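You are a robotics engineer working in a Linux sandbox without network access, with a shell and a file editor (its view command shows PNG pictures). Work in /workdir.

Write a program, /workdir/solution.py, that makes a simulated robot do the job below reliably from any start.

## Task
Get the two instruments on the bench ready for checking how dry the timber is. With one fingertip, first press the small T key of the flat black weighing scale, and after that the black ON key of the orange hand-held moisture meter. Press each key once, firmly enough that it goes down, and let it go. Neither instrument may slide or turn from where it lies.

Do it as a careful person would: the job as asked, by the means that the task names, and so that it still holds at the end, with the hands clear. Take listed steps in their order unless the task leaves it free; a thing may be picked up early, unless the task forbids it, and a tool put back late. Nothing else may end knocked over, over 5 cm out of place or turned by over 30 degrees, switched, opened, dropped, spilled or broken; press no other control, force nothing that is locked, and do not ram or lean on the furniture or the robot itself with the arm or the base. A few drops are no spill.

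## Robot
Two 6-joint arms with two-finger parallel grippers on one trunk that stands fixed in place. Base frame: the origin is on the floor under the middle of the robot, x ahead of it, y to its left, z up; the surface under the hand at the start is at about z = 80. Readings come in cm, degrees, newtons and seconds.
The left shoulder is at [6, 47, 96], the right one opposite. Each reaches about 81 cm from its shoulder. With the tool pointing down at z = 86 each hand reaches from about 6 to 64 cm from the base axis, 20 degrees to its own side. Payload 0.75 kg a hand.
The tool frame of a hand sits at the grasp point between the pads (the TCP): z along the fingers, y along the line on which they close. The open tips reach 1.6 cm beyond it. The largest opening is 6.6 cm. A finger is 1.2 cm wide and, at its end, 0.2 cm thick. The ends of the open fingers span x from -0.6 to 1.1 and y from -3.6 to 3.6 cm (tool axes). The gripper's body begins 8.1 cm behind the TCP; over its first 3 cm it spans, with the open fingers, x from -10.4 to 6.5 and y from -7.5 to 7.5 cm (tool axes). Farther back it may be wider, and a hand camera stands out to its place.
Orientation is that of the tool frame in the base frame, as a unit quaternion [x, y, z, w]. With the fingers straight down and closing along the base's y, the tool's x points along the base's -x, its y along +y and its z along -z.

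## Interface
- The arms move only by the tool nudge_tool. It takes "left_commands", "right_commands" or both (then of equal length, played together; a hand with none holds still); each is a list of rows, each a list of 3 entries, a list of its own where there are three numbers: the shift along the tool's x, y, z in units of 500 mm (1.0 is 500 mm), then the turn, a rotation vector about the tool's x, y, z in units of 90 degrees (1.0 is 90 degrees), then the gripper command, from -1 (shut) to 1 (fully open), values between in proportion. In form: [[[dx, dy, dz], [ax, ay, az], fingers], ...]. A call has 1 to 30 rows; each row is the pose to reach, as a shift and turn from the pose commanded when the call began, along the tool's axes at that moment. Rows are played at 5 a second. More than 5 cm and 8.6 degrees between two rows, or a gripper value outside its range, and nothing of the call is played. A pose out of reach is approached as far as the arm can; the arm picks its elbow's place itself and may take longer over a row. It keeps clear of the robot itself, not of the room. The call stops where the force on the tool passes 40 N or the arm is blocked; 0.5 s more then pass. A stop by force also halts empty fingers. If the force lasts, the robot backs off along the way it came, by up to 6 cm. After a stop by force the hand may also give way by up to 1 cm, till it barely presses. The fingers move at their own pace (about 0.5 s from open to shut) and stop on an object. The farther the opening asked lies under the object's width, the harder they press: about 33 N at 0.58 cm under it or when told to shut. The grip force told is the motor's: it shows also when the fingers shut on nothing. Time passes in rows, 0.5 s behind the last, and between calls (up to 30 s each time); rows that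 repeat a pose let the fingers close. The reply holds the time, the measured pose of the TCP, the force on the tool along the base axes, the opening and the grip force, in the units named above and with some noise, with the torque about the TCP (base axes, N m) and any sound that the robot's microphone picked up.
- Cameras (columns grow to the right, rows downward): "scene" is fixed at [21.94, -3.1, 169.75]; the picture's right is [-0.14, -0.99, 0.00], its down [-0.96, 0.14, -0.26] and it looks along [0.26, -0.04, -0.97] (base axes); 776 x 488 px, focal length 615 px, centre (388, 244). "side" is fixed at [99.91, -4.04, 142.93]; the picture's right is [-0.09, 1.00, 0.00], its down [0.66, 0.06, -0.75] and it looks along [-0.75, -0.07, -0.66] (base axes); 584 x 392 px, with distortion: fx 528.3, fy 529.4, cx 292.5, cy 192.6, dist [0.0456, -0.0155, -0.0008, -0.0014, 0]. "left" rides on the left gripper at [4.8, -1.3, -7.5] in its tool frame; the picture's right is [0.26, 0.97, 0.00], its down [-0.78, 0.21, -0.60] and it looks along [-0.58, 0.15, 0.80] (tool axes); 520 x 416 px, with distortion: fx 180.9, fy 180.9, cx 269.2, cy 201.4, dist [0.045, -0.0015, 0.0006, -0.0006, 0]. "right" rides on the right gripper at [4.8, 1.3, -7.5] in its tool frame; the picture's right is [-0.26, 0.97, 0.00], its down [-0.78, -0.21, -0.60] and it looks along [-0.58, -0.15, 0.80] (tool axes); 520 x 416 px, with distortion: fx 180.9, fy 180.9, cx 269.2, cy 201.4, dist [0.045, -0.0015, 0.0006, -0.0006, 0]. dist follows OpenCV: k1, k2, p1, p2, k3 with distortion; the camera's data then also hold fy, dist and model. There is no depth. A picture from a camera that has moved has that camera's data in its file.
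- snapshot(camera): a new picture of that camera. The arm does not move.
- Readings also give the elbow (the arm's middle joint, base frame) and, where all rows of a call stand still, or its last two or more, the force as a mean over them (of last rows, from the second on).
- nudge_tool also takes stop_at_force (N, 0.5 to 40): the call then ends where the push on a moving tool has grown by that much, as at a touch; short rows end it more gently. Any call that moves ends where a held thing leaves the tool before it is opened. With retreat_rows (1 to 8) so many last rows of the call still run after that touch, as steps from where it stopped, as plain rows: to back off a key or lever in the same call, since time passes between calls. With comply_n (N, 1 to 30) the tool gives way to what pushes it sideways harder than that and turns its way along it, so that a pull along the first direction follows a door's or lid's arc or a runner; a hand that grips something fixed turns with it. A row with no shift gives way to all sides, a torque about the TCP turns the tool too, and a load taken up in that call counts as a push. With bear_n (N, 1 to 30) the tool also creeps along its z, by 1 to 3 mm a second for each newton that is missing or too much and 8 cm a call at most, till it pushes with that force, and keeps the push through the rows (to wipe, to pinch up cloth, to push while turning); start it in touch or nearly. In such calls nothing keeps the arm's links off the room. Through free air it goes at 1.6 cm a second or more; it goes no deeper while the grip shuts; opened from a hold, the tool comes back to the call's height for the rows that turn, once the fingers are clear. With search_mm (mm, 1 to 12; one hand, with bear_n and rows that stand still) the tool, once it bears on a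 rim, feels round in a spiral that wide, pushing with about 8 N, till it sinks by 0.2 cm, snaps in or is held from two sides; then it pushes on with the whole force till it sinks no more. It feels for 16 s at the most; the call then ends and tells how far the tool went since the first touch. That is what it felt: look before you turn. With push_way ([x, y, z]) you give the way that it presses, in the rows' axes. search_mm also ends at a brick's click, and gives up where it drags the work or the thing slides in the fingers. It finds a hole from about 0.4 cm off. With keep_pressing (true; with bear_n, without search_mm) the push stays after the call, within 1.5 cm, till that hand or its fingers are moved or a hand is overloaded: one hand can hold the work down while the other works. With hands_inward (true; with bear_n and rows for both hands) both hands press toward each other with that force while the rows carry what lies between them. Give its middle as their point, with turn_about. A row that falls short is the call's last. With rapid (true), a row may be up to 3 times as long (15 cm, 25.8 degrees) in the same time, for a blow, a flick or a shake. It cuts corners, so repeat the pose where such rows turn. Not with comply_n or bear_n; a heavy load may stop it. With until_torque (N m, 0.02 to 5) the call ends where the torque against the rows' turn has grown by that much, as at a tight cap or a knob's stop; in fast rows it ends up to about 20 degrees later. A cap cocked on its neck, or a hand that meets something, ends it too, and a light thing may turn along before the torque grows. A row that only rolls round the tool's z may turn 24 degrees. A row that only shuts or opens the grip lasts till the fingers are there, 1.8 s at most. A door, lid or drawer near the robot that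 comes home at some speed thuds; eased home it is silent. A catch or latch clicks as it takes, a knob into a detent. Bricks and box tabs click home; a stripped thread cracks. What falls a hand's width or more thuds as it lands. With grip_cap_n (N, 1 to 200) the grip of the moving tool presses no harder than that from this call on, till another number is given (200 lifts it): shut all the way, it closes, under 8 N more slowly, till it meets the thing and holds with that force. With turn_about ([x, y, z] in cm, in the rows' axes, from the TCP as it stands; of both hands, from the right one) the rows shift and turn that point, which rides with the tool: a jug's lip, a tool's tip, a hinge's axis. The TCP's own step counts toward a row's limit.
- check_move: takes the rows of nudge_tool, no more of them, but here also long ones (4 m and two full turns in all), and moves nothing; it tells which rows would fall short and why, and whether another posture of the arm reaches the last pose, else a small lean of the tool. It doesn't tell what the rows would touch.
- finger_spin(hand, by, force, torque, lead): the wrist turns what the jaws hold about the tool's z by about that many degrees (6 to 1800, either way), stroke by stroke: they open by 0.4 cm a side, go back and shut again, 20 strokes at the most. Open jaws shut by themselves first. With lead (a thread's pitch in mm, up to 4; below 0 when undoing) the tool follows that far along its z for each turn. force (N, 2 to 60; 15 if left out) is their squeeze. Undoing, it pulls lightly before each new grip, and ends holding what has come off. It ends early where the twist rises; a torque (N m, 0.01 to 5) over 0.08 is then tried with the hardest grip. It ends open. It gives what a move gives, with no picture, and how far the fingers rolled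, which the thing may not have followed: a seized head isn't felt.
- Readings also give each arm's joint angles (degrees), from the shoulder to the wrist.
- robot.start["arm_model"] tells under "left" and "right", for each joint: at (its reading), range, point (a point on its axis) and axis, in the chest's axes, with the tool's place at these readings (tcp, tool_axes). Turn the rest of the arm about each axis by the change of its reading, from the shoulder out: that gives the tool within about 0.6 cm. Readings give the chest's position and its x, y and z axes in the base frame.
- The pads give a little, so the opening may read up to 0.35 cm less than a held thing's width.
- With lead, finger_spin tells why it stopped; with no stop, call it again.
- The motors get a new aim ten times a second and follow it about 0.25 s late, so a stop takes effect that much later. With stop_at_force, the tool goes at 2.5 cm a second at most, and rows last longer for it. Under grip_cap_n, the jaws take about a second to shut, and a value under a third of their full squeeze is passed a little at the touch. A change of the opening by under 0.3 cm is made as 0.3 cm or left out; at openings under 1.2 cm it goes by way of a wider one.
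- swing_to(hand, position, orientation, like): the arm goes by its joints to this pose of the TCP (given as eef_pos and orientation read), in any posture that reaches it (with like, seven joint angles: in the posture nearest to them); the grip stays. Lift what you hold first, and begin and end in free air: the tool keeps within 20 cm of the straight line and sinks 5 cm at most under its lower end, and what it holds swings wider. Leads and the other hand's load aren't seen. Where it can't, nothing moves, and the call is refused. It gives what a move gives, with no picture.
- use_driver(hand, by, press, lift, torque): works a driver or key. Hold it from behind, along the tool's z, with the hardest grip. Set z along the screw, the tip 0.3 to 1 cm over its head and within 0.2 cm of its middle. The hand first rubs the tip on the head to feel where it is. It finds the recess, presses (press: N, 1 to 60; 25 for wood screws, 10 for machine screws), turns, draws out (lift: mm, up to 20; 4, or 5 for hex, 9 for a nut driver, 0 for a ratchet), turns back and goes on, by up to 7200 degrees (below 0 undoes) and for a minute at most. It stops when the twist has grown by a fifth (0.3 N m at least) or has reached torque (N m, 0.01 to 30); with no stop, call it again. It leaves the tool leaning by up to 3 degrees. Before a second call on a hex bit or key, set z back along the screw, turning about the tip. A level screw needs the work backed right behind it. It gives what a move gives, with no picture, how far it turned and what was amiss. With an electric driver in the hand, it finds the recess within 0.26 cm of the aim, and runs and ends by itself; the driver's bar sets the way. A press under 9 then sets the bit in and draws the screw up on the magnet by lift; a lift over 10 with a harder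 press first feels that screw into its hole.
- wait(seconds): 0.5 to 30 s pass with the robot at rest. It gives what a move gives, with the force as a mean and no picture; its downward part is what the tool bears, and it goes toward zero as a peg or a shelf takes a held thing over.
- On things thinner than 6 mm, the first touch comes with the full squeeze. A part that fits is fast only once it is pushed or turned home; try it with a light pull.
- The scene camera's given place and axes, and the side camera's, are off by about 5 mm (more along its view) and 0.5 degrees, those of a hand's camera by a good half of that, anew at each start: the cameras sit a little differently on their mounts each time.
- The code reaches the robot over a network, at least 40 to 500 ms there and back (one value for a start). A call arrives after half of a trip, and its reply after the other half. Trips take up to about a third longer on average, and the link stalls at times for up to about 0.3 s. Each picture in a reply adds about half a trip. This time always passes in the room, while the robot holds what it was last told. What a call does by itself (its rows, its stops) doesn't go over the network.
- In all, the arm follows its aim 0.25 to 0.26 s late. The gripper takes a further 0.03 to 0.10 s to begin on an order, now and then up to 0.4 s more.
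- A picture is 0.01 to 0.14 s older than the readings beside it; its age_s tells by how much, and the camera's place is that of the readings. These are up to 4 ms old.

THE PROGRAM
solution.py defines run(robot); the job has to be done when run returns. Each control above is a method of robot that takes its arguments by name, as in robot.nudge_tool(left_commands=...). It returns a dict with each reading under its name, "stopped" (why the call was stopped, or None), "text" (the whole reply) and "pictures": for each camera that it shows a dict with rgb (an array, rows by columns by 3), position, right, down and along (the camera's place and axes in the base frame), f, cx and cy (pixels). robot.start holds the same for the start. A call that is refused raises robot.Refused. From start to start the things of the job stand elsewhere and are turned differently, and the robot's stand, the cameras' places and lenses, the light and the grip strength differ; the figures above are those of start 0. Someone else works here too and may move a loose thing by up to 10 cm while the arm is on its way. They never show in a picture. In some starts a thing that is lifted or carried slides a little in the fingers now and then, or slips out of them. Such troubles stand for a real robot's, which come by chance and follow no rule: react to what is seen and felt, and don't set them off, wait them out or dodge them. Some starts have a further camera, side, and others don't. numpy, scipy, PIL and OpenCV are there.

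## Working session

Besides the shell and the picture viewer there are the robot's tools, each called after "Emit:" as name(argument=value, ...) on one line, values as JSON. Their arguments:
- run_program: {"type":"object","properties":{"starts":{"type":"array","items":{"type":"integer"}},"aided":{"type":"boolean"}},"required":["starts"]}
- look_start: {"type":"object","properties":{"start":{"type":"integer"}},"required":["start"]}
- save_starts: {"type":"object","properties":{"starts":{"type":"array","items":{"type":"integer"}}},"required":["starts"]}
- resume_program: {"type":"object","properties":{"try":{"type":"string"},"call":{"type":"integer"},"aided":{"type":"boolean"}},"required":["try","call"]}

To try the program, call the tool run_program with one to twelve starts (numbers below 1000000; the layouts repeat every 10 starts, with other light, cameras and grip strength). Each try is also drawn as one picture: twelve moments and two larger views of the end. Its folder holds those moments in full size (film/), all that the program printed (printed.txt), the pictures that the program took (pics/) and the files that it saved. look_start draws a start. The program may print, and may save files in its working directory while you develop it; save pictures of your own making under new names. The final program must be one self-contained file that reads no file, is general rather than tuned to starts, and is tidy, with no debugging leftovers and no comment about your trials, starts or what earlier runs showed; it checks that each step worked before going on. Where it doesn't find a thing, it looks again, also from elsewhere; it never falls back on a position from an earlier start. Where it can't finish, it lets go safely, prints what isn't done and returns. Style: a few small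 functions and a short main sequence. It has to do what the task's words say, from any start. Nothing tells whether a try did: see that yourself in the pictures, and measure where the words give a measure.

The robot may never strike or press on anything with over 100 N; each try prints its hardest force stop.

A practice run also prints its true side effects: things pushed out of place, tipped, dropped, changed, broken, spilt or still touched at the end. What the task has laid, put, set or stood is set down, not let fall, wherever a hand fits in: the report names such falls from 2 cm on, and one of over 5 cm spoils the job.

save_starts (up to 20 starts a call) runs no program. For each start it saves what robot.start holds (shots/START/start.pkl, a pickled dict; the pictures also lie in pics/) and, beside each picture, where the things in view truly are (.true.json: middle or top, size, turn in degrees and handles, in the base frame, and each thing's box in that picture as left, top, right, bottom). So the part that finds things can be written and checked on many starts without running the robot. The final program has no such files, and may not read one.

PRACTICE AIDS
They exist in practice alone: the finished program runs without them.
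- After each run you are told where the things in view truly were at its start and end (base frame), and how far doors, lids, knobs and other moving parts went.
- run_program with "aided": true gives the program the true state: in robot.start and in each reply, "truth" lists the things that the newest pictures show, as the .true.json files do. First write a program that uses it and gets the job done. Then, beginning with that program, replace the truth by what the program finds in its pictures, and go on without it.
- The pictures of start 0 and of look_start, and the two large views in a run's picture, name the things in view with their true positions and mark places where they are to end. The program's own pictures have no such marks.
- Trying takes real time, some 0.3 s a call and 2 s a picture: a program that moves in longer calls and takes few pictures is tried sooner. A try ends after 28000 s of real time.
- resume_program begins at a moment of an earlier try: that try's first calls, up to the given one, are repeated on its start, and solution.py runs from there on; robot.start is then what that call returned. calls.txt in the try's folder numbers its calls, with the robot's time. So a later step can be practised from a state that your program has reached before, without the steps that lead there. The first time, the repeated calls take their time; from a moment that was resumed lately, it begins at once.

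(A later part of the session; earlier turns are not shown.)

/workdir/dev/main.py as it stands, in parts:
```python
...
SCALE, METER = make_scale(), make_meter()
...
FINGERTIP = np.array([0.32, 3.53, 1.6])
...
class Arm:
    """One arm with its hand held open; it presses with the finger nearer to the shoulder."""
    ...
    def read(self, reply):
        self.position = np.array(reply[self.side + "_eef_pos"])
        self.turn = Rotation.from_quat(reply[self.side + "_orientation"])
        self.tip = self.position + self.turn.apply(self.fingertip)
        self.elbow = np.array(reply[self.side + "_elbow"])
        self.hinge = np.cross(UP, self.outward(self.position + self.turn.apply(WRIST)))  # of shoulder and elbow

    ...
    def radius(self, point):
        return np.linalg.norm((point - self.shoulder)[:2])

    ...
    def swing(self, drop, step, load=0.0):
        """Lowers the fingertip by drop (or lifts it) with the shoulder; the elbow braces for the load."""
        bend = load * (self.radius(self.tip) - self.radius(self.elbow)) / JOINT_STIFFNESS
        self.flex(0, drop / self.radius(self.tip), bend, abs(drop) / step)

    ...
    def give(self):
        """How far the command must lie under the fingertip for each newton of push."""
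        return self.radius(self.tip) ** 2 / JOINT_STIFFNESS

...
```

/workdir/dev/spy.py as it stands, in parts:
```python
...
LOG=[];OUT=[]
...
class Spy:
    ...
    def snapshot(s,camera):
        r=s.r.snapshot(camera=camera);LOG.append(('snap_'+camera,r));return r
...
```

```bash
cd /workdir && cat runs/011_start104/steps.txt | cut -c1-200 | head -60; python dev/jt.py 99 runs/011_start104 | head -30; cat runs/011_start104/calls.txt | head -40
```

```text
  2.8 l move<park n=11 p [ 30.13  44.89 105.83] F [11.3 -1.8  5.6] |F| 13 w 6.59 J [-21.6, 112.1, 90.2]  []
  5.8 r move<park n=12 p [ 30.33 -44.97 105.95] F [12.   2.1  3.3] |F| 13 w 6.59 J [-21.5, 111.8, 90.1]  []
        fit[4] T pose [ 40.43 -10.16  81.67] yaw 95.7 tilt [ 1.  -0.7] d [ 0.46 -0.02 -0.43] tip-key  0.96 1.00 0.54 0.99
        fit[6] ON pose [42.06 20.42 82.52] yaw 275.1 tilt [ 0.  -0.6] d [0.2  0.15 0.12] tip-key  1.00 1.00 0.90 1.00
 13.1 l move<survey n=20 p [39.96 -7.6  94.44] F [-8.7 14.7  1.8] |F| 17 w 6.59 J [32.3, 78.7, 19.4]  []
        mount [ 0.12  0.02 -0.11] 1.00
        fit[9] T pose [ 39.8  -11.38  82.12] yaw 93.1 tilt [ 1.6 -1.3] d [-0.31 -0.34  0.45] tip-key [-0.61  4.56  8.59] 1.00 1.00 0.30 1.00
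 14.7 l move<stand_off n=3 p [ 40.94 -10.14  91.95] F [-9.  13.1  3.1] |F| 16 w 6.59 J [39.1, 72.4, 17.6]  []
        mount [ 0.12  0.02 -0.11] 1.00
        fit[12] T pose [ 39.79 -11.36  82.05] yaw 93.2 tilt [ 1.7 -1.4] d [-0.    0.02 -0.07] tip-key [0.38 1.9  6.15] 1.00 1.00 0.31 1.00
 16.0 l move<stand_off n=3 p [ 42.13 -12.03  89.8 ] F [-11.9  20.4   2.6] |F| 24 w 6.59 J [45.4, 65.1, 18.3]  []
        mount [ 0.12  0.03 -0.11] 1.00
        fit[15] T pose [ 39.79 -11.29  81.97] yaw 93.1 tilt [ 1.6 -1.8] d [-0.    0.07 -0.09] tip-key [ 1.58 -0.07  4.08] 1.00 1.00 0.29 1.00
        aim 1.31
 17.7 l swing<hover n=5 p [ 42.24 -12.06  89.97] F [ 4.  -6.1 -6. ] |F| 9 w 6.59 J [45.4, 64.8, 18.5]  []
        mount [ 0.12  0.02 -0.11] 1.00
        fit[18] T pose [ 39.81 -11.29  81.94] yaw 93.0 tilt [ 1.5 -2. ] d [ 0.02 -0.01 -0.03] tip-key [ 1.68 -0.09  4.28] 1.00 1.00 0.29 1.00
        aim 1.39
 19.4 l swing<hover n=5 p [ 42.15 -12.32  92.93] F [-0.8 -1.2 -7.9] |F| 8 w 6.59 J [43.0, 64.6, 18.8]  []
        mount [ 0.12  0.02 -0.11] 1.00
        fit[21] T pose [ 39.82 -11.32  81.93] yaw 93.2 tilt [ 1.6 -2.3] d [ 0.   -0.03 -0.  ] tip-key [ 1.65 -0.46  7.2 ] 1.00 1.00 0.38 1.00
        aim 1.17
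 20.9 l steer<hover n=4 p [ 41.27 -12.85  93.08] F [  7.2 -12.   -3.8] |F| 15 w 6.59 J [42.9, 64.6, 18.8]  []
        mount [ 0.12  0.02 -0.1 ] 1.00
        fit[24] T pose [ 39.79 -11.37  81.99] yaw 93.3 tilt [ 1.8 -2.5] d [-0.02 -0.05  0.05] tip-key [ 0.81 -0.94  7.3 ] 1.00 1.00 0.32 1.00
        aim 0.24
 22.4 l steer<hover n=4 p [ 41.08 -12.9   92.89] F [ 11.8 -18.4  -3.4] |F| 22 w 6.59 J [42.8, 65.2, 18.3]  []
        mount [ 0.12  0.03 -0.11] 1.00
        fit[27] T pose [ 39.79 -11.38  81.96] yaw 93.2 tilt [ 1.7 -2.7] d [-0.01 -0.01 -0.02] tip-key [ 0.63 -0.98  7.13] 1.00 1.00 0.31 1.00
        aim 0.09
 25.9 l swing<hover n=14 p [ 40.79 -12.71  89.35] F [-8.7 13.4  1.6] |F| 16 w 6.59 J [45.7, 65.2, 18.6]  []
        mount [ 0.12  0.03 -0.11] 1.00
        fit[30] T pose [ 39.73 -11.32  81.97] yaw 93.0 tilt [ 1.6 -2.8] d [-0.06  0.07  0.01] tip-key [ 0.29 -0.68  3.63] 0.92 1.00 0.28 1.00
        aim 0.12
 28.0 l swing<hover n=7 p [ 40.73 -12.4   86.64] F [-3.6  4.5  3.6] |F| 7 w 6.59 J [48.0, 65.2, 18.4]  []
        mount [ 0.12  0.02 -0.11] 1.00
        fit[33] T pose [ 39.74 -11.31  81.95] yaw 92.9 tilt [ 1.3 -2.6] d [ 0.01  0.01 -0.02] tip-key [ 0.15 -0.25  0.99] 0.21 1.00 0.28 1.00
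        aim 0.09
 30.9 l swing<bear_down n=11 p [ 40.68 -12.24  85.4 ] F [-1.2  5.3 18.5] |F| 19 w 6.44 J [48.9, 65.5, 17.8]  []
        mount [ 0.13  0.02 -0.12] 1.00
 34.4 l swing<rise n=14 p [ 40.37 -12.45  90.55] F [  8.4 -15.1  -8.1] |F| 19 w 6.59 J [43.7, 66.5, 19.0]  []
 36.8 l swing<rise n=9 p [ 40.57 -12.6   99.42] F [  6.5 -13.6  -3.2] |F| 15 w 6.59 J [36.5, 66.5, 18.5]  []
        fit[38] T pose [ 39.8  -11.34  81.93] yaw 92.5 tilt [ 1.  -1.5] d [ 0.06 -0.04 -0.02] tip-key [ 0.03 -0.   -0.22] 0.00 1.00 0.28 0.98
 40.0 l move<survey n=13 p [41.27 20.72 95.06] F [ 12.3 -10.5  -2.1] |F| 16 w 6.59 J [6.0, 106.8, 45.9]  []
        mount [ 0.12  0.02 -0.12] 1.00
        fit[41] ON pose [42.07 19.92 82.22] yaw 271.8 tilt [ 0.2 -1.4] d [-0.22 -0.18 -0.3 ] tip-key [-3.19  2.1  10.07] 1.00 1.00 0.94 1.00
 41.5 l move<stand_off n=3 p [43.38 19.92 92.74] F [-11.    7.5  -0.8] |F| 13 w 6.59 J [11.8, 103.2, 44.5]  []
        mount [ 0.12  0.02 -0.11] 1.00
        fit[44] ON pose [42.05 19.89 82.22] yaw 272.0 tilt [ 0.3 -1.5] d [-0.02 -0.04  0.  ] tip-key [-1.06  1.41  7.79] 1.00 1.00 0.98 1.00
 42.9 l move<stand_off n=3 p [46.11 18.79 88.99] F [-12.8   6.8   1.9] |F| 15 w 6.59 J [19.9, 98.9, 41.0]  []
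        mount [ 0.12  0.02 -0.11] 1.00
        fit[47] ON pose [42.03 19.83 82.33] yaw 272.1 tilt [ 1.  -1.5] d [-0.01 -0.06  0.1 ] tip-key [1.68 0.37 3.94] 1.00 1.00 0.76 1.00
        aim 1.28
 44.6 l swing<hover n=5 p [46.56 18.68 90.31] F [ 6.8 -3.6 -5.7] |F| 10 w 6.59 J [18.7, 98.4, 40.7]  []
        mount [ 0.12  0.02 -0.11] 1.00
        fit[50] ON pose [42.05 19.86 82.3 ] yaw 272.1 tilt [ 1.  -1.7] d [ 0.02  0.03 -0.03] tip-key [2.19 0.19 5.2 ] 1.00 1.00 1.00 1.00
        aim 1.48
 46.1 l steer<hover n=4 p [45.72 17.62 90.28] F [12.5 -8.9 -3.2] |F| 16 w 6.59 J [18.7, 98.5, 40.9]  []
        mount [ 0.12  0.02 -0.11] 1.00
        fit[53] ON pose [42.07 19.8  82.37] yaw 272.0 tilt [ 1.1 -1.6] d [ 0.02 -0.05  0.07] tip-key [ 1.37 -0.75  5.11] 1.00 1.00 0.70 1.00
runs/011_start104
move<park          yaw  -0.2 sh   0.1 el  -3.7 wr  -2.0 | J    4.5 -21.6 112.1  90.2 | dist 25.19 lat 1.41 z 104.21 |F| 13 []
move<park          yaw   0.2 sh   0.0 el  -3.8 wr  -2.8 | J    4.2 -21.5 111.8  90.1 | dist 25.43 lat -1.48 z 104.32 |F| 13 []
move<survey        yaw   0.3 sh  -0.5 el   3.7 wr   2.4 | J   58.1  32.3  78.7  19.4 | dist 63.45 lat -64.37 z 90.71 |F| 17 []
move<stand_off     yaw  -0.6 sh  -1.0 el   2.8 wr   1.9 | J   58.0  39.1  72.4  17.6 | dist 66.45 lat -67.74 z 88.20 |F| 16 []
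move<stand_off     yaw   0.4 sh  -0.6 el   4.0 wr   2.2 | J   58.1  45.4  65.1  18.3 | dist 68.96 lat -70.01 z 86.05 |F| 24 []
swing<hover        yaw   0.1 sh   4.1 el   1.3 wr   0.4 | J   58.1  45.4  64.8  18.5 | dist 69.02 lat -70.00 z 86.21 |F| 9 []
swing<hover        yaw  -0.8 sh   5.1 el   3.1 wr   0.9 | J   58.1  43.0  64.6  18.8 | dist 69.00 lat -70.57 z 89.14 |F| 8 []
steer<hover        yaw   0.1 sh   2.5 el  -1.0 wr  -0.8 | J   59.1  42.9  64.6  18.8 | dist 68.99 lat -71.59 z 89.29 |F| 15 []
steer<hover        yaw   0.6 sh   2.0 el  -2.7 wr  -1.7 | J   59.3  42.8  65.2  18.3 | dist 68.97 lat -71.73 z 89.10 |F| 22 []
swing<hover        yaw  -0.5 sh  -0.4 el   2.7 wr   1.4 | J   59.3  45.7  65.2  18.6 | dist 68.89 lat -71.35 z 85.61 |F| 16 []
swing<hover        yaw  -0.6 sh  -2.0 el  -0.2 wr   0.1 | J   59.3  48.0  65.2  18.4 | dist 68.91 lat -70.78 z 82.94 |F| 7 []
swing<bear_down    yaw   1.2 sh -11.8 el  -6.1 wr  -1.7 | J   59.3  48.9  65.5  17.8 | dist 68.95 lat -70.50 z 81.71 |F| 19 []
swing<rise         yaw  -0.2 sh   4.8 el  -0.3 wr  -0.8 | J   59.5  43.7  66.5  19.0 | dist 68.29 lat -71.14 z 86.81 |F| 19 []
swing<rise         yaw  -0.8 sh   2.9 el  -1.0 wr  -0.9 | J   59.4  36.5  66.5  18.5 | dist 68.42 lat -71.81 z 95.57 |F| 15 []
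move<survey        yaw  -0.4 sh   0.5 el  -4.4 wr  -3.2 | J   36.2   6.0 106.8  45.9 | dist 41.45 lat -26.83 z 92.29 |F| 16 []
move<stand_off     yaw  -0.1 sh   1.2 el   4.8 wr   2.9 | J   35.5  11.8 103.2  44.5 | dist 43.82 lat -27.51 z 90.01 |F| 13 []
move<stand_off     yaw  -0.8 sh   0.4 el   4.5 wr   2.9 | J   35.0  19.9  98.9  41.0 | dist 47.28 lat -28.59 z 86.27 |F| 15 []
swing<hover        yaw   0.5 sh   2.6 el  -0.3 wr  -0.8 | J   34.8  18.7  98.4  40.7 | dist 47.55 lat -28.72 z 87.50 |F| 10 []
steer<hover        yaw   0.2 sh   0.5 el  -4.0 wr  -2.8 | J   36.4  18.7  98.5  40.9 | dist 47.49 lat -29.96 z 87.48 |F| 16 []
steer<hover        yaw   0.2 sh   0.5 el  -4.5 wr  -2.7 | J   36.6  18.6  99.4  40.7 | dist 47.13 lat -29.85 z 87.07 |F| 18 []
swing<hover        yaw   0.6 sh  -1.4 el  -0.3 wr   0.2 | J   36.6  21.2  99.5  40.6 | dist 47.08 lat -29.53 z 84.92 |F| 4 []
swing<hover        yaw  -0.1 sh  -1.5 el   0.2 wr   0.6 | J   36.6  23.7  99.5  40.7 | dist 47.04 lat -29.14 z 82.95 |F| 5 []
swing<bear_down    yaw  -0.0 sh  -5.5 el  -1.5 wr   0.7 | J   36.6  24.5  99.8  40.5 | dist 46.95 lat -29.02 z 82.18 |F| 15 []
swing<rise         yaw  -0.1 sh   0.3 el  -4.7 wr  -2.7 | J   36.7  15.4 100.1  40.7 | dist 46.76 lat -30.00 z 89.30 |F| 17 []
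move<survey        yaw   0.2 sh   0.6 el  -4.0 wr  -3.0 | J   36.9   7.7 105.8  46.2 | dist 41.84 lat -27.16 z 91.50 |F| 15 []
move<park          yaw  -0.1 sh   1.7 el   1.6 wr  -0.8 | J    4.4 -23.2 113.1  90.3 | dist 24.63 lat 1.41 z 104.34 |F| 8 []
1 2.8 s nudge_tool
2 5.8 s nudge_tool
3 5.8 s snapshot
4 7.2 s snapshot
5 13.1 s nudge_tool
6 13.1 s snapshot
7 14.7 s nudge_tool
8 14.7 s snapshot
9 16.0 s nudge_tool
10 16.1 s snapshot
11 17.7 s nudge_tool
12 17.8 s snapshot
13 19.4 s nudge_tool
14 19.5 s snapshot
15 20.9 s nudge_tool
16 21.0 s snapshot
17 22.4 s nudge_tool
18 22.5 s snapshot
19 25.9 s nudge_tool
20 26.0 s snapshot
21 28.0 s nudge_tool
22 28.1 s snapshot
23 30.9 s nudge_tool
24 31.0 s snapshot
25 34.4 s nudge_tool
26 36.8 s nudge_tool
27 40.0 s nudge_tool
28 40.1 s snapshot
29 41.5 s nudge_tool
30 41.6 s snapshot
31 42.9 s nudge_tool
32 42.9 s snapshot
33 44.6 s nudge_tool
34 44.6 s snapshot
35 46.1 s nudge_tool
36 46.1 s snapshot
37 47.6 s nudge_tool
38 47.7 s snapshot
39 50.1 s nudge_tool
40 50.2 s snapshot
```

```bash
cd /workdir && ls runs/011_start104 runs/011_start104/film; cat runs/011_start104/printed.txt; cat shots/4/pics/*scene*.true.json | python -c "import sys,json; d=json.load(sys.stdin); [print(x) for x in (d if isinstance(d,list) else d.get('things',d))]" | cut -c1-400
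```

```text
runs/011_start104:
calls.txt
film
film.png
log.pkl
pics
printed.txt
solution.py
steps.txt

runs/011_start104/film:
00_0s.png
01_6s.png
02_6s.png
03_7s.png
04_13s.png
05_19s.png
06_31s.png
07_37s.png
08_43s.png
09_50s.png
10_57s.png
11_61s.png
T key: pushed with about 12 N, 0.0 cm from its middle.
ON key: pushed with about 10 N, 0.3 cm from its middle.
Done: both keys pressed, and the meter is on.
{'name': 'kitchen scale tare button', 'centre': [40.2, -10.8, 81.9], 'handles': [[40.2, -10.8, 82.1]], 'moves': 'slides', 'axis': [0.0, 0.0, -1.0], 'now': -0.0, 'shut_open': [0.0, 0.2], 'box': [424, 302, 434, 311]}
{'name': 'meter power button', 'centre': [42.0, 19.8, 82.3], 'handles': [[42.0, 19.8, 82.4]], 'moves': 'slides', 'axis': [0.0, 0.0, -1.0], 'now': -0.0, 'shut_open': [0.0, 0.2], 'box': [471, 148, 481, 157]}
{'name': 'kitchen scale', 'centre': [32.1, -17.1, 80.9], 'size': [17.0, 22.0, 1.8], 'yaw': 95.0, 'tilt': 0, 'foot_top_z': [80.0, 81.8], 'box': [315, 284, 443, 383]}
{'name': 'moisture meter', 'centre': [42.4, 15.6, 81.1], 'size': [12.9, 4.8, 2.2], 'yaw': -85.0, 'tilt': 0, 'foot_top_z': [80.0, 82.2], 'box': [457, 141, 489, 209]}
{'name': 'paint brush', 'centre': [51.5, -34.0, 80.7], 'size': [17.6, 4.1, 1.3], 'yaw': -88.0, 'tilt': 0, 'foot_top_z': [80.0, 81.3], 'handles': [[51.3, -28.9, 80.6]], 'box': [440, 395, 474, 488]}
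{'name': 'coarse sanding block', 'centre': [62.5, 18.5, 81.3], 'size': [7.5, 5.9, 2.7], 'yaw': -3.0, 'tilt': 0, 'foot_top_z': [80.0, 82.7], 'box': [555, 165, 602, 206]}
{'name': 'medium sanding block', 'centre': [62.9, 10.0, 81.3], 'size': [7.5, 5.9, 2.7], 'yaw': -5.0, 'tilt': 0, 'foot_top_z': [80.0, 82.7], 'box': [547, 208, 596, 250]}
```

```bash
cd /workdir && cat > solution.py <<'EOF'
import numpy as np
def run(robot):
    for c in ("side","scene","left"):
        r=robot.snapshot(camera=c)
    print(r["time_s"], r["left_eef_pos"], r["left_wrist_force"], r["left_grip_width"])
    for t in r.get("truth") or []:
        if "scale" in t["name"]: print({k:t[k] for k in t if k in("name","centre","yaw","tilt","now","foot_top_z")})
EOF
```

```text
(no output)
```

Emit:
resume_program(try="011_start104", call=25, aided=true)

```text
start 104: the program crashed; ended at 35 s after 3 calls; force stops 0; side effects: scale was pushed out of place; scale tare is still touched; picture: runs/012_start104/film.png
truly, at the start (base frame, cm): kitchen scale tare button middle [40.2, -10.8, 81.9], slid to -0.0 (shut 0.0, open 0.2); meter power button middle [42.0, 19.8, 82.3], slid to -0.0 (shut 0.0, open 0.2); kitchen scale middle [32.1, -17.1, 80.9], turned 95.0 degrees; moisture meter middle [42.4, 15.7, 81.1], turned -85.0 degrees; paint brush middle [51.5, -34.0, 80.7], turned -88.0 degrees; fine sanding block middle [63.3, 1.5, 81.3], turned -1.0 degrees; wax tin lid middle [59.0, -38.0, 83.2], turned -90.0 degrees; oak bowl middle [68.0, -22.0, 82.9], turned -90.0 degrees; coarse sanding block middle [62.5, 18.5, 81.3], turned -3.0 degrees; wax tin middle [59.0, -38.0, 81.7], turned -90.0 degrees; medium sanding block middle [62.9, 10.0, 81.3], turned -5.0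 degrees
truly, at the end (base frame, cm): kitchen scale tare button middle [40.0, -11.2, 86.8], slid to -0.0 (shut 0.0, open 0.2); meter power button middle [42.0, 19.8, 82.3], slid to -0.0 (shut 0.0, open 0.2); kitchen scale middle [32.2, -16.9, 83.3], turned 95.0 degrees; moisture meter middle [42.4, 15.7, 81.1], turned -85.0 degrees; paint brush middle [51.5, -34.0, 80.7], turned -88.0 degrees; fine sanding block middle [63.3, 1.5, 81.3], turned -1.0 degrees; oak bowl middle [68.0, -22.0, 82.9], turned -90.0 degrees; medium sanding block middle [62.9, 10.0, 81.3], turned -5.0 degrees; wax tin lid middle [59.0, -38.0, 83.2], turned -90.0 degrees; wax tin middle [59.0, -38.0, 81.7], turned -90.0 degrees; felt buffer middle [73.5, 6.0, 82.4], turned -90.0 degrees; coarse sanding block middle [62.5, 18.5, 81.3], turned -3.0 degrees; felt wax block middle [70.0, -37.5, 81.1]; oil cup middle [80.0, -8.0, 82.3], turned -90.0 degrees; wax stick middle [71.5, 18.0, 81.0], turned -82.0 degrees; finishing oil bottle middle [84.0, 0.5, 87.9], turned -90.0 degrees
truly, parts that move: kitchen scale tare button slides from 0 (shut) to 2 (open) mm: -0 at the start, -0 to 1.2 on the way, -0 at the end; meter power button slides from 0 (shut) to 2 (open) mm: -0 at the start, -0 to -0 on the way, -0 at the end
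Traceback (most recent call last):
  File "solution.py", line 5, in run
    print(r["time_s"], r["left_eef_pos"], r["left_wrist_force"], r["left_grip_width"])
          ~^^^^^^^^^^
KeyError: 'time_s'
```

```bash
cd /workdir && ls runs/012_start104/pics && python -c "
from PIL import Image
import glob
fs=sorted(glob.glob('runs/012_start104/pics/*.png'))
print(fs)
ims=[Image.open(f) for f in fs[-3:]]
ims=[i.resize((int(i.width*800/i.height),800),Image.LANCZOS) for i in ims]
W=sum(i.width for i in (ims[0],ims[2]));m=Image.new('RGB',(W,800));x=0
for i in (ims[0],ims[2]): m.paste(i,(x,0));x+=i.width
m.save('m.png')"
```

```text
032_side.json
032_side.png
033_scene.json
033_scene.png
034_left.json
034_left.png
['runs/012_start104/pics/032_side.png', 'runs/012_start104/pics/033_scene.png', 'runs/012_start104/pics/034_left.png']
```

View /workdir/m.png

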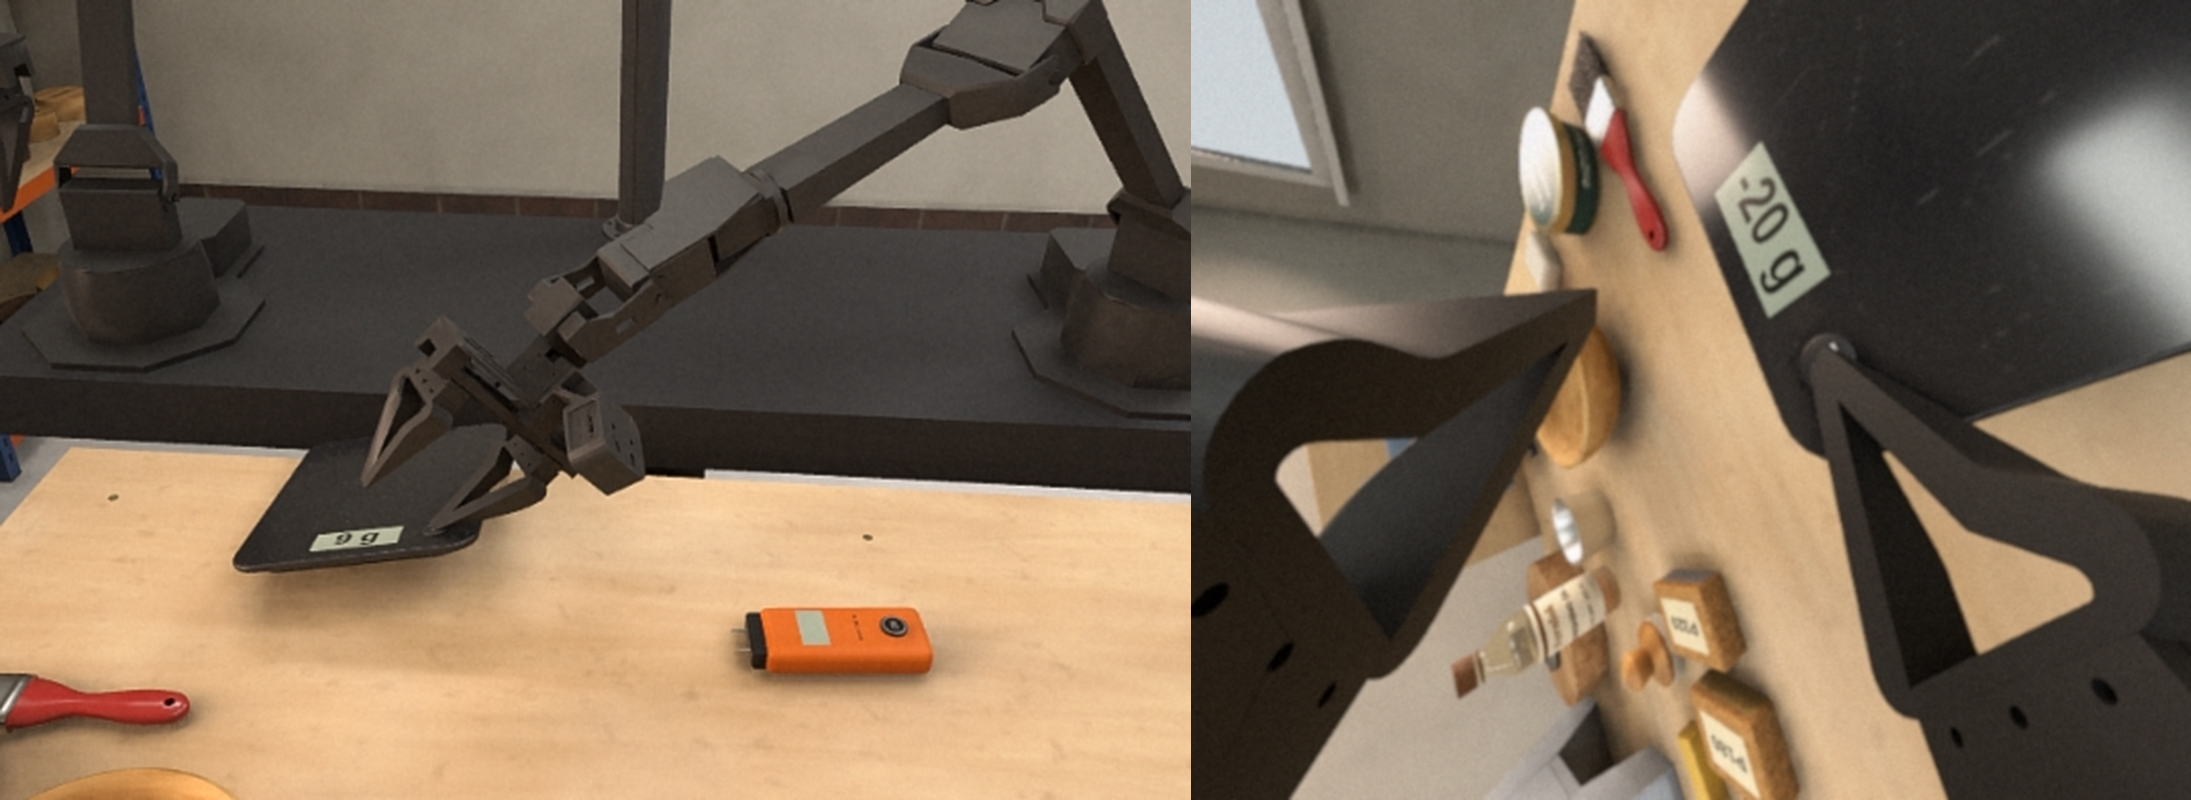

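```bash
cd /workdir && cat > dev/x1.py <<'EOF'

def mkarm(robot, side):
    a=Arm.__new__(Arm);a.robot,a.side,a.sign=robot,side,1 if side=="right" else -1
    a.shoulder=np.array([6,-47*a.sign,96.02]);a.fingertip=FINGERTIP*(1,-a.sign,1)
    class R:
        def nudge_tool(s,**k):
            s.r=robot.nudge_tool(**k);return s.r
    a.robot=R();a.read(robot.wait(seconds=0.5));return a
def tell(robot,a,tag):
    r=robot.snapshot(camera=a.side)
    T={t['name']:t for t in r['truth']}
    k=T.get('kitchen scale tare button',{})
    print(tag,'tip',a.tip.round(2),'F',a.robot.r[a.side+'_wrist_force'],'w',a.robot.r[a.side+'_grip_width'],'now',k.get('now'),k.get('centre'))
def run(robot):
    a=mkarm(robot,'left')
    print('lean',np.degrees(np.arccos(-a.turn.apply([0,0,1])[2])))
    for d in (0.5,0.5,0.6,0.8,1.0,1.2,1.5,2.0):
        a.swing(d,0.4,0);tell(robot,a,'down %.1f'%d)
    a.swing(-6,1);tell(robot,a,'up')
EOF
cat dev/main.py dev/x1.py > solution.py
```

```text
(no output)
```

Emit:
resume_program(try="011_start104", call=22, aided=true)

```text
start 104: the program crashed; ended at 39 s after 14 calls; force stops 1, the hardest at 40 N; side effects: scale is still touched; scale tare is still touched; picture: runs/013_start104/film.png
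truly, at the start (base frame, cm): kitchen scale tare button middle [40.2, -10.8, 81.9], slid to -0.0 (shut 0.0, open 0.2); meter power button middle [42.0, 19.8, 82.3], slid to -0.0 (shut 0.0, open 0.2); kitchen scale middle [32.1, -17.1, 80.9], turned 95.0 degrees; moisture meter middle [42.4, 15.7, 81.1], turned -85.0 degrees; paint brush middle [51.5, -34.0, 80.7], turned -88.0 degrees; fine sanding block middle [63.3, 1.5, 81.3], turned -1.0 degrees; wax tin lid middle [59.0, -38.0, 83.2], turned -90.0 degrees; oak bowl middle [68.0, -22.0, 82.9], turned -90.0 degrees; coarse sanding block middle [62.5, 18.5, 81.3], turned -3.0 degrees; wax tin middle [59.0, -38.0, 81.7], turned -90.0 degrees; medium sanding block middle [62.9, 10.0, 81.3], turned -5.0 degrees
truly, at the end (base frame, cm): kitchen scale tare button middle [40.2, -10.9, 81.8], slid to 0.09 (shut 0.0, open 0.2); meter power button middle [42.0, 19.8, 82.3], slid to -0.0 (shut 0.0, open 0.2); kitchen scale middle [32.1, -17.1, 80.9], turned 95.0 degrees; moisture meter middle [42.4, 15.7, 81.1], turned -85.0 degrees; paint brush middle [51.5, -34.0, 80.7], turned -88.0 degrees; fine sanding block middle [63.3, 1.5, 81.3], turned -1.0 degrees; oak bowl middle [68.0, -22.0, 82.9], turned -90.0 degrees; medium sanding block middle [62.9, 10.0, 81.3], turned -5.0 degrees; wax tin lid middle [59.0, -38.0, 83.2], turned -90.0 degrees; wax tin middle [59.0, -38.0, 81.7], turned -90.0 degrees; felt buffer middle [73.5, 6.0, 82.4], turned -90.0 degrees; coarse sanding block middle [62.5, 18.5, 81.3], turned -3.0 degrees; felt wax block middle [70.0, -37.5, 81.1]; oil cup middle [80.0, -8.0, 82.3], turned -90.0 degrees; wax stick middle [71.5, 18.0, 81.0], turned -82.0 degrees; finishing oil bottle middle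 [84.0, 0.5, 87.9], turned -90.0 degrees
truly, parts that move: kitchen scale tare button slides from 0 (shut) to 2 (open) mm: -0 at the start, -0 to 2 on the way, 0.9 at the end; meter power button slides from 0 (shut) to 2 (open) mm: -0 at the start, -0 to -0 on the way, -0 at the end
lean 48.54343658458247
down 0.5 tip [ 39.87 -11.48  82.4 ] F [-3.5, 6.8, 4.4] w 6.59 now -0.0 [40.2, -10.8, 81.9]
down 0.5 tip [ 39.82 -11.4   82.03] F [-2.5, 5.9, 6.0] w 6.59 now -0.0 [40.2, -10.8, 81.9]
down 0.6 tip [ 39.84 -11.44  81.86] F [1.1, -3.8, 7.1] w 6.59 now 0.16 [40.2, -10.8, 81.7]
down 0.8 tip [ 39.84 -11.45  81.78] F [-0.7, 2.9, 10.3] w 6.51 now 0.2 [40.2, -10.8, 81.7]
down 1.0 tip [ 39.84 -11.45  81.75] F [-9.9, 17.5, 13.9] w 6.51 now 0.2 [40.2, -10.8, 81.7]
down 1.2 tip [ 39.92 -11.45  81.71] F [-14.3, 25.2, 20.2] w 6.51 now 0.12 [40.2, -10.8, 81.8]
Traceback (most recent call last):
  File "solution.py", line 576, in run
    a.swing(d,0.4,0);tell(robot,a,'down %.1f'%d)
    ~~~~~~~^^^^^^^^^
  File "solution.py", line 356, in swing
    self.flex(0, drop / self.radius(self.tip), bend, abs(drop) / step)
    ~~~~~~~~~^^^^^^^^^^^^^^^^^^^^^^^^^^^^^^^^^^^^^^^^^^^^^^^^^^^^^^^^^
  File "solution.py", line 351, in flex
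    self.play(steps)
    ~~~~~~~~~^^^^^^^
  File "solution.py", line 326, in play
    raise Trouble(f"the {self.side} arm was stopped ({reply['stopped']})")
<run_path>.Trouble: the left arm was stopped (stopped in row 4 (left hand): the force on the tool passed its limit at 40 N (the readings are from after the stop); the commanded pose is now the measured one)
```

```bash
cd /workdir && python - <<'EOF'
import pickle
L=pickle.load(open('runs/011_start103/log.pkl','rb'))
names=[l.split() for l in open('runs/011_start103/steps.txt') if not l.startswith('        ') and l.strip()]
M=[r for t,r in L if t=='move']
for n,r in zip(names,M):
    if 'bear' in n[2]: print(r['text'][:900]);print(list(r))
EOF
cat > dev/x2.py <<'EOF'

def bear_down(arm, depth, force):
    height, asked, felt = arm.tip[2], 0.0, 0.0
    lean=np.degrees(np.arccos(-arm.turn.apply([0,0,1])[2]))
    top=22 if force==SCALE.force else 11
    name='kitchen scale tare button' if force==SCALE.force else 'meter power button'
    rows=[];f0=None
    for k in range(30):
        drop=1.5*arm.give() if k else max(depth-0.6,0.1)
        try: arm.swing(drop,0.4,1.5 if felt>1.5 else 0)
        except Trouble: break
        asked+=drop;felt=(asked-(height-arm.tip[2]))/arm.give()
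        r=LOG[-1][1];now=[t['now'] for t in r['truth'] if t['name']==name]
        rows.append('%.1f/%.0f:%s'%(felt,r[arm.side+'_wrist_force'][2],'%.0f'%(100*now[0]) if now else '?'))
        if felt>top: break
    OUT.append('        KEY %s lean %.0f r %.0f  '%(name[:5],lean,arm.radius(arm.tip))+' '.join(rows))
    return force
EOF
cat dev/main.py dev/spy.py dev/x2.py > solution.py
```

```text
time_s: 31.2
left_eef_pos: [30.18, 45.07, 105.63]
left_orientation: [-0.001, 1.0, -0.008, -0.003]
left_wrist_force: [13.0, -2.6, 4.1]
left_torque: [0.06, -0.41, 0.03]
left_grip_width: 6.61
left_gripper_force: 0.1
left_joint angles: [3.9, -21.8, 0.0, 112.7, 0.9, 89.4, 3.9]
left_elbow: [0.4, 47.41, 126.11]
right_eef_pos: [29.92, -14.72, 84.19]
right_orientation: [0.293, 0.946, 0.13, 0.041]
right_wrist_force: [0.0, -2.8, 17.5]
right_torque: [-0.21, 0.18, -0.03]
right_grip_width: 6.5
right_gripper_force: 0.1
right_joint angles: [53.1, 13.4, 0.0, 119.3, 1.2, 31.6, 86.5]
right_elbow: [13.7, -36.78, 123.82]
right joints allow a turn about the tool's z of: [90.0, -260.0]
chest position: [0.02, -0.01, 96.01]
chest axes: [[1.0, 0.0, 0.0001], [0.0, 1.0, -0.0001], [-0.0001, 0.0001, 1.0]]
heard: click
['stopped', 'text', 'time_s', 'left_eef_pos', 'left_orientation', 'left_wrist_force', 'left_torque', 'left_grip_width', 'left_gripper_force', 'left_joint angles', 'left_elbow', 'right_eef_pos', 'right_orientation', 'right_wrist_force', 'right_torque', 'right_grip_width', 'right_gripper_force', 'right_joint angles', 'right_elbow', "right joints allow a turn about the tool's z of", 'chest position', 'chest axes', 'heard', 'pictures']
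time_s: 59.8
left_eef_pos: [30.17, 45.07, 105.63]
left_orientation: [-0.001, 1.0, -0.008, -0.003]
left_wrist_force: [12.6, -2.2, 3.6]
left_torque: [0.05, -0.38, 0.04]
left_grip_width: 6.61
left_gripper_force: 0.1
left_joint angles: [3.8, -21.8, 0.0, 112.7, 0.9, 89.5, 3.9]
left_elbow: [0.4, 47.41, 126.11]
right_eef_pos: [39.23, 5.69, 85.0]
right_orientation: [0.258, 0.939, 0.218, 0.057]
right_wrist_force: [-10.3, -14.6, 13.6]
right_torque: [0.04, -0.09, 0.04]
right_grip_width: 6.5
right_gripper_force: 0.0
right_joint angles: [57.4, 44.7, 0.0, 65.1, 1.6, 44.3, 87.3]
right_elbow: [19.6, -25.71, 113.09]
right joints allow a turn about the tool's z of: [80.0, -260.0]
chest position: [0.01, -0.03, 96.01]
chest axes: [[1.0, 0.0, 0.0002], [0.0, 1.0, 0.0001], [-0.0002, -0.0001, 1.0]]
heard: click
['stopped', 'text', 'time_s', 'left_eef_pos', 'left_orientation', 'left_wrist_force', 'left_torque', 'left_grip_width', 'left_gripper_force', 'left_joint angles', 'left_elbow', 'right_eef_pos', 'right_orientation', 'right_wrist_force', 'right_torque', 'right_grip_width', 'right_gripper_force', 'right_joint angles', 'right_elbow', "right joints allow a turn about the tool's z of", 'chest position', 'chest axes', 'heard', 'pictures']
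```

Emit:
run_program(starts=[110,112,113,115,117,118], aided=true)

```text
start 110: the program ran to its end; ended at 164 s after 101 calls; force stops 0; side effects: moisture meter tipped; moisture meter was pushed out of place; meter key is still touched; moisture meter does not stay where it was left; picture: runs/014_start110/film.png
truly, at the start (base frame, cm): kitchen scale tare button middle [56.5, -23.6, 81.9], slid to -0.0 (shut 0.0, open 0.2); meter power button middle [46.0, 8.2, 82.3], slid to -0.0 (shut 0.0, open 0.2); kitchen scale middle [51.0, -15.0, 80.9], turned 0.0 degrees; moisture meter middle [44.0, 4.6, 81.1], turned -119.0 degrees; medium sanding block middle [67.9, 10.0, 81.3], turned -5.0 degrees; coarse sanding block middle [67.5, 18.5, 81.3], turned -3.0 degrees; fine sanding block middle [68.3, 1.5, 81.3], turned -1.0 degrees
truly, at the end (base frame, cm): kitchen scale tare button middle [56.5, -23.6, 81.9], slid to -0.0 (shut 0.0, open 0.2); meter power button middle [30.4, -48.5, 104.5], slid to -0.0 (shut 0.0, open 0.2); kitchen scale middle [51.0, -15.0, 80.9], turned 0.0 degrees; moisture meter middle [31.6, -51.5, 107.4], turned -61.0 degrees; paint brush middle [56.5, -34.0, 80.7], turned -88.0 degrees; wax tin lid middle [64.0, -38.0, 83.2], turned -90.0 degrees; parting tool middle [58.1, 67.0, 81.7], turned 89.0 degrees; wax tin middle [64.0, -38.0, 81.7], turned -90.0 degrees; bowl gouge middle [65.8, 54.0, 81.7], turned 91.0 degrees
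truly, parts that move: kitchen scale tare button slides from 0 (shut) to 2 (open) mm: -0 at the start, -0 to 2 on the way, -0 at the end; meter power button slides from 0 (shut) to 2 (open) mm: -0 at the start, -0 to 1.5 on the way, -0 at the end
T key: pushed with about 12 N, 0.3 cm from its middle.
ON key: pushed with about 9 N, 0.1 cm from its middle.
Not done: the ON key of the moisture meter (the moisture meter is not to be seen).

start 112: the program ran to its end; ended at 129 s after 82 calls; force stops 0; side effects: none; picture: runs/014_start112/film.png
truly, at the start (base frame, cm): kitchen scale tare button middle [23.2, -16.0, 81.9], slid to -0.0 (shut 0.0, open 0.2); meter power button middle [43.4, 9.5, 82.3], slid to -0.0 (shut 0.0, open 0.2); kitchen scale middle [33.2, -13.8, 80.9], turned -110.0 degrees; moisture meter middle [47.4, 10.4, 81.1], turned 12.0 degrees; medium sanding block middle [62.9, 10.0, 81.3], turned -5.0 degrees; coarse sanding block middle [62.5, 18.5, 81.3], turned -3.0 degrees; fine sanding block middle [63.3, 1.5, 81.3], turned -1.0 degrees; paint brush middle [51.5, -34.0, 80.7], turned -88.0 degrees; wax tin lid middle [59.0, -38.0, 83.2], turned -90.0 degrees; wax stick middle [71.5, 18.0, 81.0], turned -82.0 degrees; wax tin middle [59.0, -38.0, 81.7], turned -90.0 degrees; felt buffer middle [73.5, 6.0, 82.4], turned -90.0 degrees
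truly, at the end (base frame, cm): kitchen scale tare button middle [23.2, -16.0, 81.9], slid to -0.0 (shut 0.0, open 0.2); meter power button middle [43.3, 9.6, 82.3], slid to -0.0 (shut 0.0, open 0.2); kitchen scale middle [33.2, -13.7, 80.9], turned -110.0 degrees; moisture meter middle [47.3, 10.5, 81.1], turned 12.0 degrees; paint brush middle [51.5, -34.0, 80.7], turned -88.0 degrees; wax tin lid middle [59.0, -38.0, 83.2], turned -90.0 degrees; wax tin middle [59.0, -38.0, 81.7], turned -90.0 degrees; parting tool middle [53.2, 67.0, 81.7], turned 89.0 degrees; bowl gouge middle [60.8, 54.0, 81.7], turned 91.0 degrees
truly, parts that move: kitchen scale tare button slides from 0 (shut) to 2 (open) mm: -0 at the start, -0 to 2 on the way, -0 at the end; meter power button slides from 0 (shut) to 2 (open) mm: -0 at the start, -0 to 1.5 on the way, -0 at the end; tailstock lock lever turns from 0 (shut) to 80 (open) degrees: -0 at the start, -0 to -0 on the way, -0 at the end
T key: pushed with about 12 N, 0.3 cm from its middle.
ON key: pushed with about 9 N, 0.1 cm from its middle.
Done: both keys pressed, and the meter is on.

start 113: the program ran to its end; ended at 142 s after 85 calls; force stops 0; side effects: none; picture: runs/014_start113/film.png
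truly, at the start (base frame, cm): kitchen scale tare button middle [28.0, -16.6, 81.9], slid to -0.0 (shut 0.0, open 0.2); meter power button middle [37.7, 4.1, 82.3], slid to -0.0 (shut 0.0, open 0.2); kitchen scale middle [36.5, -10.9, 80.9], turned -88.0 degrees; moisture meter middle [35.2, 7.5, 81.1], turned 126.0 degrees; paint brush middle [51.5, -29.0, 80.7], turned -88.0 degrees; wax tin lid middle [59.0, -33.0, 83.2], turned -90.0 degrees; wax tin middle [59.0, -33.0, 81.7], turned -90.0 degrees; fine sanding block middle [63.3, 6.5, 81.3], turned -1.0 degrees; medium sanding block middle [62.9, 15.0, 81.3], turned -5.0 degrees; coarse sanding block middle [62.5, 23.5, 81.3], turned -3.0 degrees; oak bowl middle [68.0, -17.0, 82.9], turned -90.0 degrees; felt wax block middle [70.0, -32.5, 81.1]; felt buffer middle [73.5, 11.0, 82.4], turned -90.0 degrees; wax stick middle [71.5, 23.0, 81.0], turned -82.0 degrees
truly, at the end (base frame, cm): kitchen scale tare button middle [28.0, -16.6, 81.9], slid to -0.0 (shut 0.0, open 0.2); meter power button middle [37.7, 4.0, 82.3], slid to -0.0 (shut 0.0, open 0.2); kitchen scale middle [36.5, -10.9, 80.9], turned -88.0 degrees; moisture meter middle [35.3, 7.4, 81.1], turned 126.0 degrees; paint brush middle [51.5, -29.0, 80.7], turned -88.0 degrees; wax tin lid middle [59.0, -33.0, 83.2], turned -90.0 degrees; wax tin middle [59.0, -33.0, 81.7], turned -90.0 degrees; bowl gouge middle [60.8, 59.0, 81.7], turned 91.0 degrees; parting tool middle [53.1, 72.0, 81.7], turned 89.0 degrees
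truly, parts that move: kitchen scale tare button slides from 0 (shut) to 2 (open) mm: -0 at the start, -0 to 2 on the way, -0 at the end; meter power button slides from 0 (shut) to 2 (open) mm: -0 at the start, -0 to 1.5 on the way, -0 at the end
Looking again: the hand's camera cannot make out the fingertips.
T key: pushed with about 12 N, 0.2 cm from its middle.
ON key: pushed with about 9 N, 0.3 cm from its middle.
Done: both keys pressed, and the meter is on.

start 115: the program ran to its end; ended at 84 s after 70 calls; force stops 0; side effects: none; picture: runs/014_start115/film.png
truly, at the start (base frame, cm): kitchen scale tare button middle [33.7, -3.8, 81.9], slid to -0.0 (shut 0.0, open 0.2); meter power button middle [38.3, 15.3, 82.3], slid to -0.0 (shut 0.0, open 0.2); kitchen scale middle [43.8, -2.4, 80.9], turned -115.0 degrees; moisture meter middle [37.0, 19.2, 81.1], turned 109.0 degrees; coarse sanding block middle [62.5, 23.5, 81.3], turned -3.0 degrees; medium sanding block middle [62.9, 15.0, 81.3], turned -5.0 degrees; fine sanding block middle [63.3, 6.5, 81.3], turned -1.0 degrees; paint brush middle [51.5, -29.0, 80.7], turned -88.0 degrees; wax stick middle [71.5, 23.0, 81.0], turned -82.0 degrees; felt buffer middle [73.5, 11.0, 82.4], turned -90.0 degrees
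truly, at the end (base frame, cm): kitchen scale tare button middle [33.7, -3.8, 81.9], slid to -0.0 (shut 0.0, open 0.2); meter power button middle [38.3, 15.3, 82.3], slid to -0.0 (shut 0.0, open 0.2); kitchen scale middle [43.8, -2.4, 80.9], turned -115.0 degrees; moisture meter middle [37.0, 19.2, 81.1], turned 109.0 degrees; paint brush middle [51.5, -29.0, 80.7], turned -88.0 degrees; wax tin lid middle [59.0, -33.0, 83.2], turned -90.0 degrees; wax tin middle [59.0, -33.0, 81.7], turned -90.0 degrees; bowl gouge middle [60.9, 59.0, 81.7], turned 91.0 degrees; parting tool middle [53.2, 72.0, 81.7], turned 89.0 degrees
truly, parts that move: kitchen scale tare button slides from 0 (shut) to 2 (open) mm: -0 at the start, -0 to 2 on the way, -0 at the end; meter power button slides from 0 (shut) to 2 (open) mm: -0 at the start, -0 to 1.5 on the way, -0 at the end
T key: pushed with about 12 N, 0.2 cm from its middle.
ON key: pushed with about 9 N, 0.1 cm from its middle.
Done: both keys pressed, and the meter is on.

start 117: the program ran to its end; ended at 78 s after 68 calls; force stops 0; side effects: none; picture: runs/014_start117/film.png
truly, at the start (base frame, cm): kitchen scale tare button middle [51.1, -8.9, 81.9], slid to -0.0 (shut 0.0, open 0.2); meter power button middle [37.3, 2.6, 82.3], slid to -0.0 (shut 0.0, open 0.2); kitchen scale middle [42.8, -14.8, 80.9], turned 93.0 degrees; moisture meter middle [41.4, 2.3, 81.1], turned -3.0 degrees; paint brush middle [51.5, -34.0, 80.7], turned -88.0 degrees; medium sanding block middle [62.9, 10.0, 81.3], turned -5.0 degrees; coarse sanding block middle [62.5, 18.5, 81.3], turned -3.0 degrees; fine sanding block middle [63.3, 1.5, 81.3], turned -1.0 degrees; wax tin lid middle [59.0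, -38.0, 83.2], turned -90.0 degrees; wax tin middle [59.0, -38.0, 81.7], turned -90.0 degrees; oak bowl middle [68.0, -22.0, 82.9], turned -90.0 degrees; wax stick middle [71.5, 18.0, 81.0], turned -82.0 degrees; felt buffer middle [73.5, 6.0, 82.4], turned -90.0 degrees
truly, at the end (base frame, cm): kitchen scale tare button middle [51.1, -8.9, 81.9], slid to -0.0 (shut 0.0, open 0.2); meter power button middle [37.3, 2.6, 82.3], slid to -0.0 (shut 0.0, open 0.2); kitchen scale middle [42.8, -14.8, 80.9], turned 93.0 degrees; moisture meter middle [41.4, 2.4, 81.1], turned -3.0 degrees; paint brush middle [51.5, -34.0, 80.7], turned -88.0 degrees; wax tin lid middle [59.0, -38.0, 83.2], turned -90.0 degrees; parting tool middle [53.1, 67.0, 81.7], turned 89.0 degrees; wax tin middle [59.0, -38.0, 81.7], turned -90.0 degrees; bowl gouge middle [60.8, 54.0, 81.7], turned 91.0 degrees
truly, parts that move: kitchen scale tare button slides from 0 (shut) to 2 (open) mm: -0 at the start, -0 to 2 on the way, -0 at the end; meter power button slides from 0 (shut) to 2 (open) mm: -0 at the start, -0 to 1.5 on the way, -0 at the end
T key: pushed with about 12 N, 0.1 cm from its middle.
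ON key: pushed with about 9 N, 0.0 cm from its middle.
Done: both keys pressed, and the meter is on.

start 118: the program ran to its end; ended at 98 s after 64 calls; force stops 1, the hardest at 40 N; side effects: none; picture: runs/014_start118/film.png
truly, at the start (base frame, cm): kitchen scale tare button middle [35.7, -16.2, 81.9], slid to -0.0 (shut 0.0, open 0.2); meter power button middle [34.0, 18.2, 82.3], slid to -0.0 (shut 0.0, open 0.2); kitchen scale middle [32.9, -6.4, 80.9], turned -17.0 degrees; moisture meter middle [35.4, 22.1, 81.1], turned 71.0 degrees; paint brush middle [51.5, -24.0, 80.7], turned -88.0 degrees; wax tin lid middle [59.0, -28.0, 83.2], turned -90.0 degrees; wax tin middle [59.0, -28.0, 81.7], turned -90.0 degrees; medium sanding block middle [62.9, 20.0, 81.3], turned -5.0 degrees; coarse sanding block middle [62.5, 28.5, 81.3], turned -3.0 degrees; fine sanding block middle [63.3, 11.5, 81.3], turned -1.0 degrees; oak bowl middle [68.0, -12.0, 82.9], turned -90.0 degrees; wax stick middle [71.5, 28.0, 81.0], turned -82.0 degrees; felt wax block middle [70.0, -27.5, 81.1]; felt buffer middle [73.5, 16.0, 82.4], turned -90.0 degrees
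truly, at the end (base frame, cm): kitchen scale tare button middle [35.8, -16.6, 81.9], slid to -0.0 (shut 0.0, open 0.2); meter power button middle [34.1, 18.2, 82.3], slid to -0.0 (shut 0.0, open 0.2); kitchen scale middle [33.0, -6.8, 80.9], turned -17.0 degrees; moisture meter middle [35.4, 22.1, 81.1], turned 71.0 degrees; paint brush middle [51.5, -24.0, 80.7], turned -88.0 degrees; wax tin lid middle [59.0, -28.0, 83.2], turned -90.0 degrees; wax tin middle [59.0, -28.0, 81.7], turned -90.0 degrees; bowl gouge middle [60.9, 64.0, 81.7], turned 91.0 degrees; coarse sanding block middle [62.5, 28.5, 81.3], turned -3.0 degrees; parting tool middle [53.2, 77.0, 81.7], turned 89.0 degrees
truly, parts that move: kitchen scale tare button slides from 0 (shut) to 2 (open) mm: -0 at the start, -0 to 2 on the way, -0 at the end; meter power button slides from 0 (shut) to 2 (open) mm: -0 at the start, -0 to 1.5 on the way, -0 at the end
T key: pushed with about 12 N, 0.3 cm from its middle.
ON key: pushed with about 9 N, 0.1 cm from its middle.
Done: both keys pressed, and the meter is on.
```

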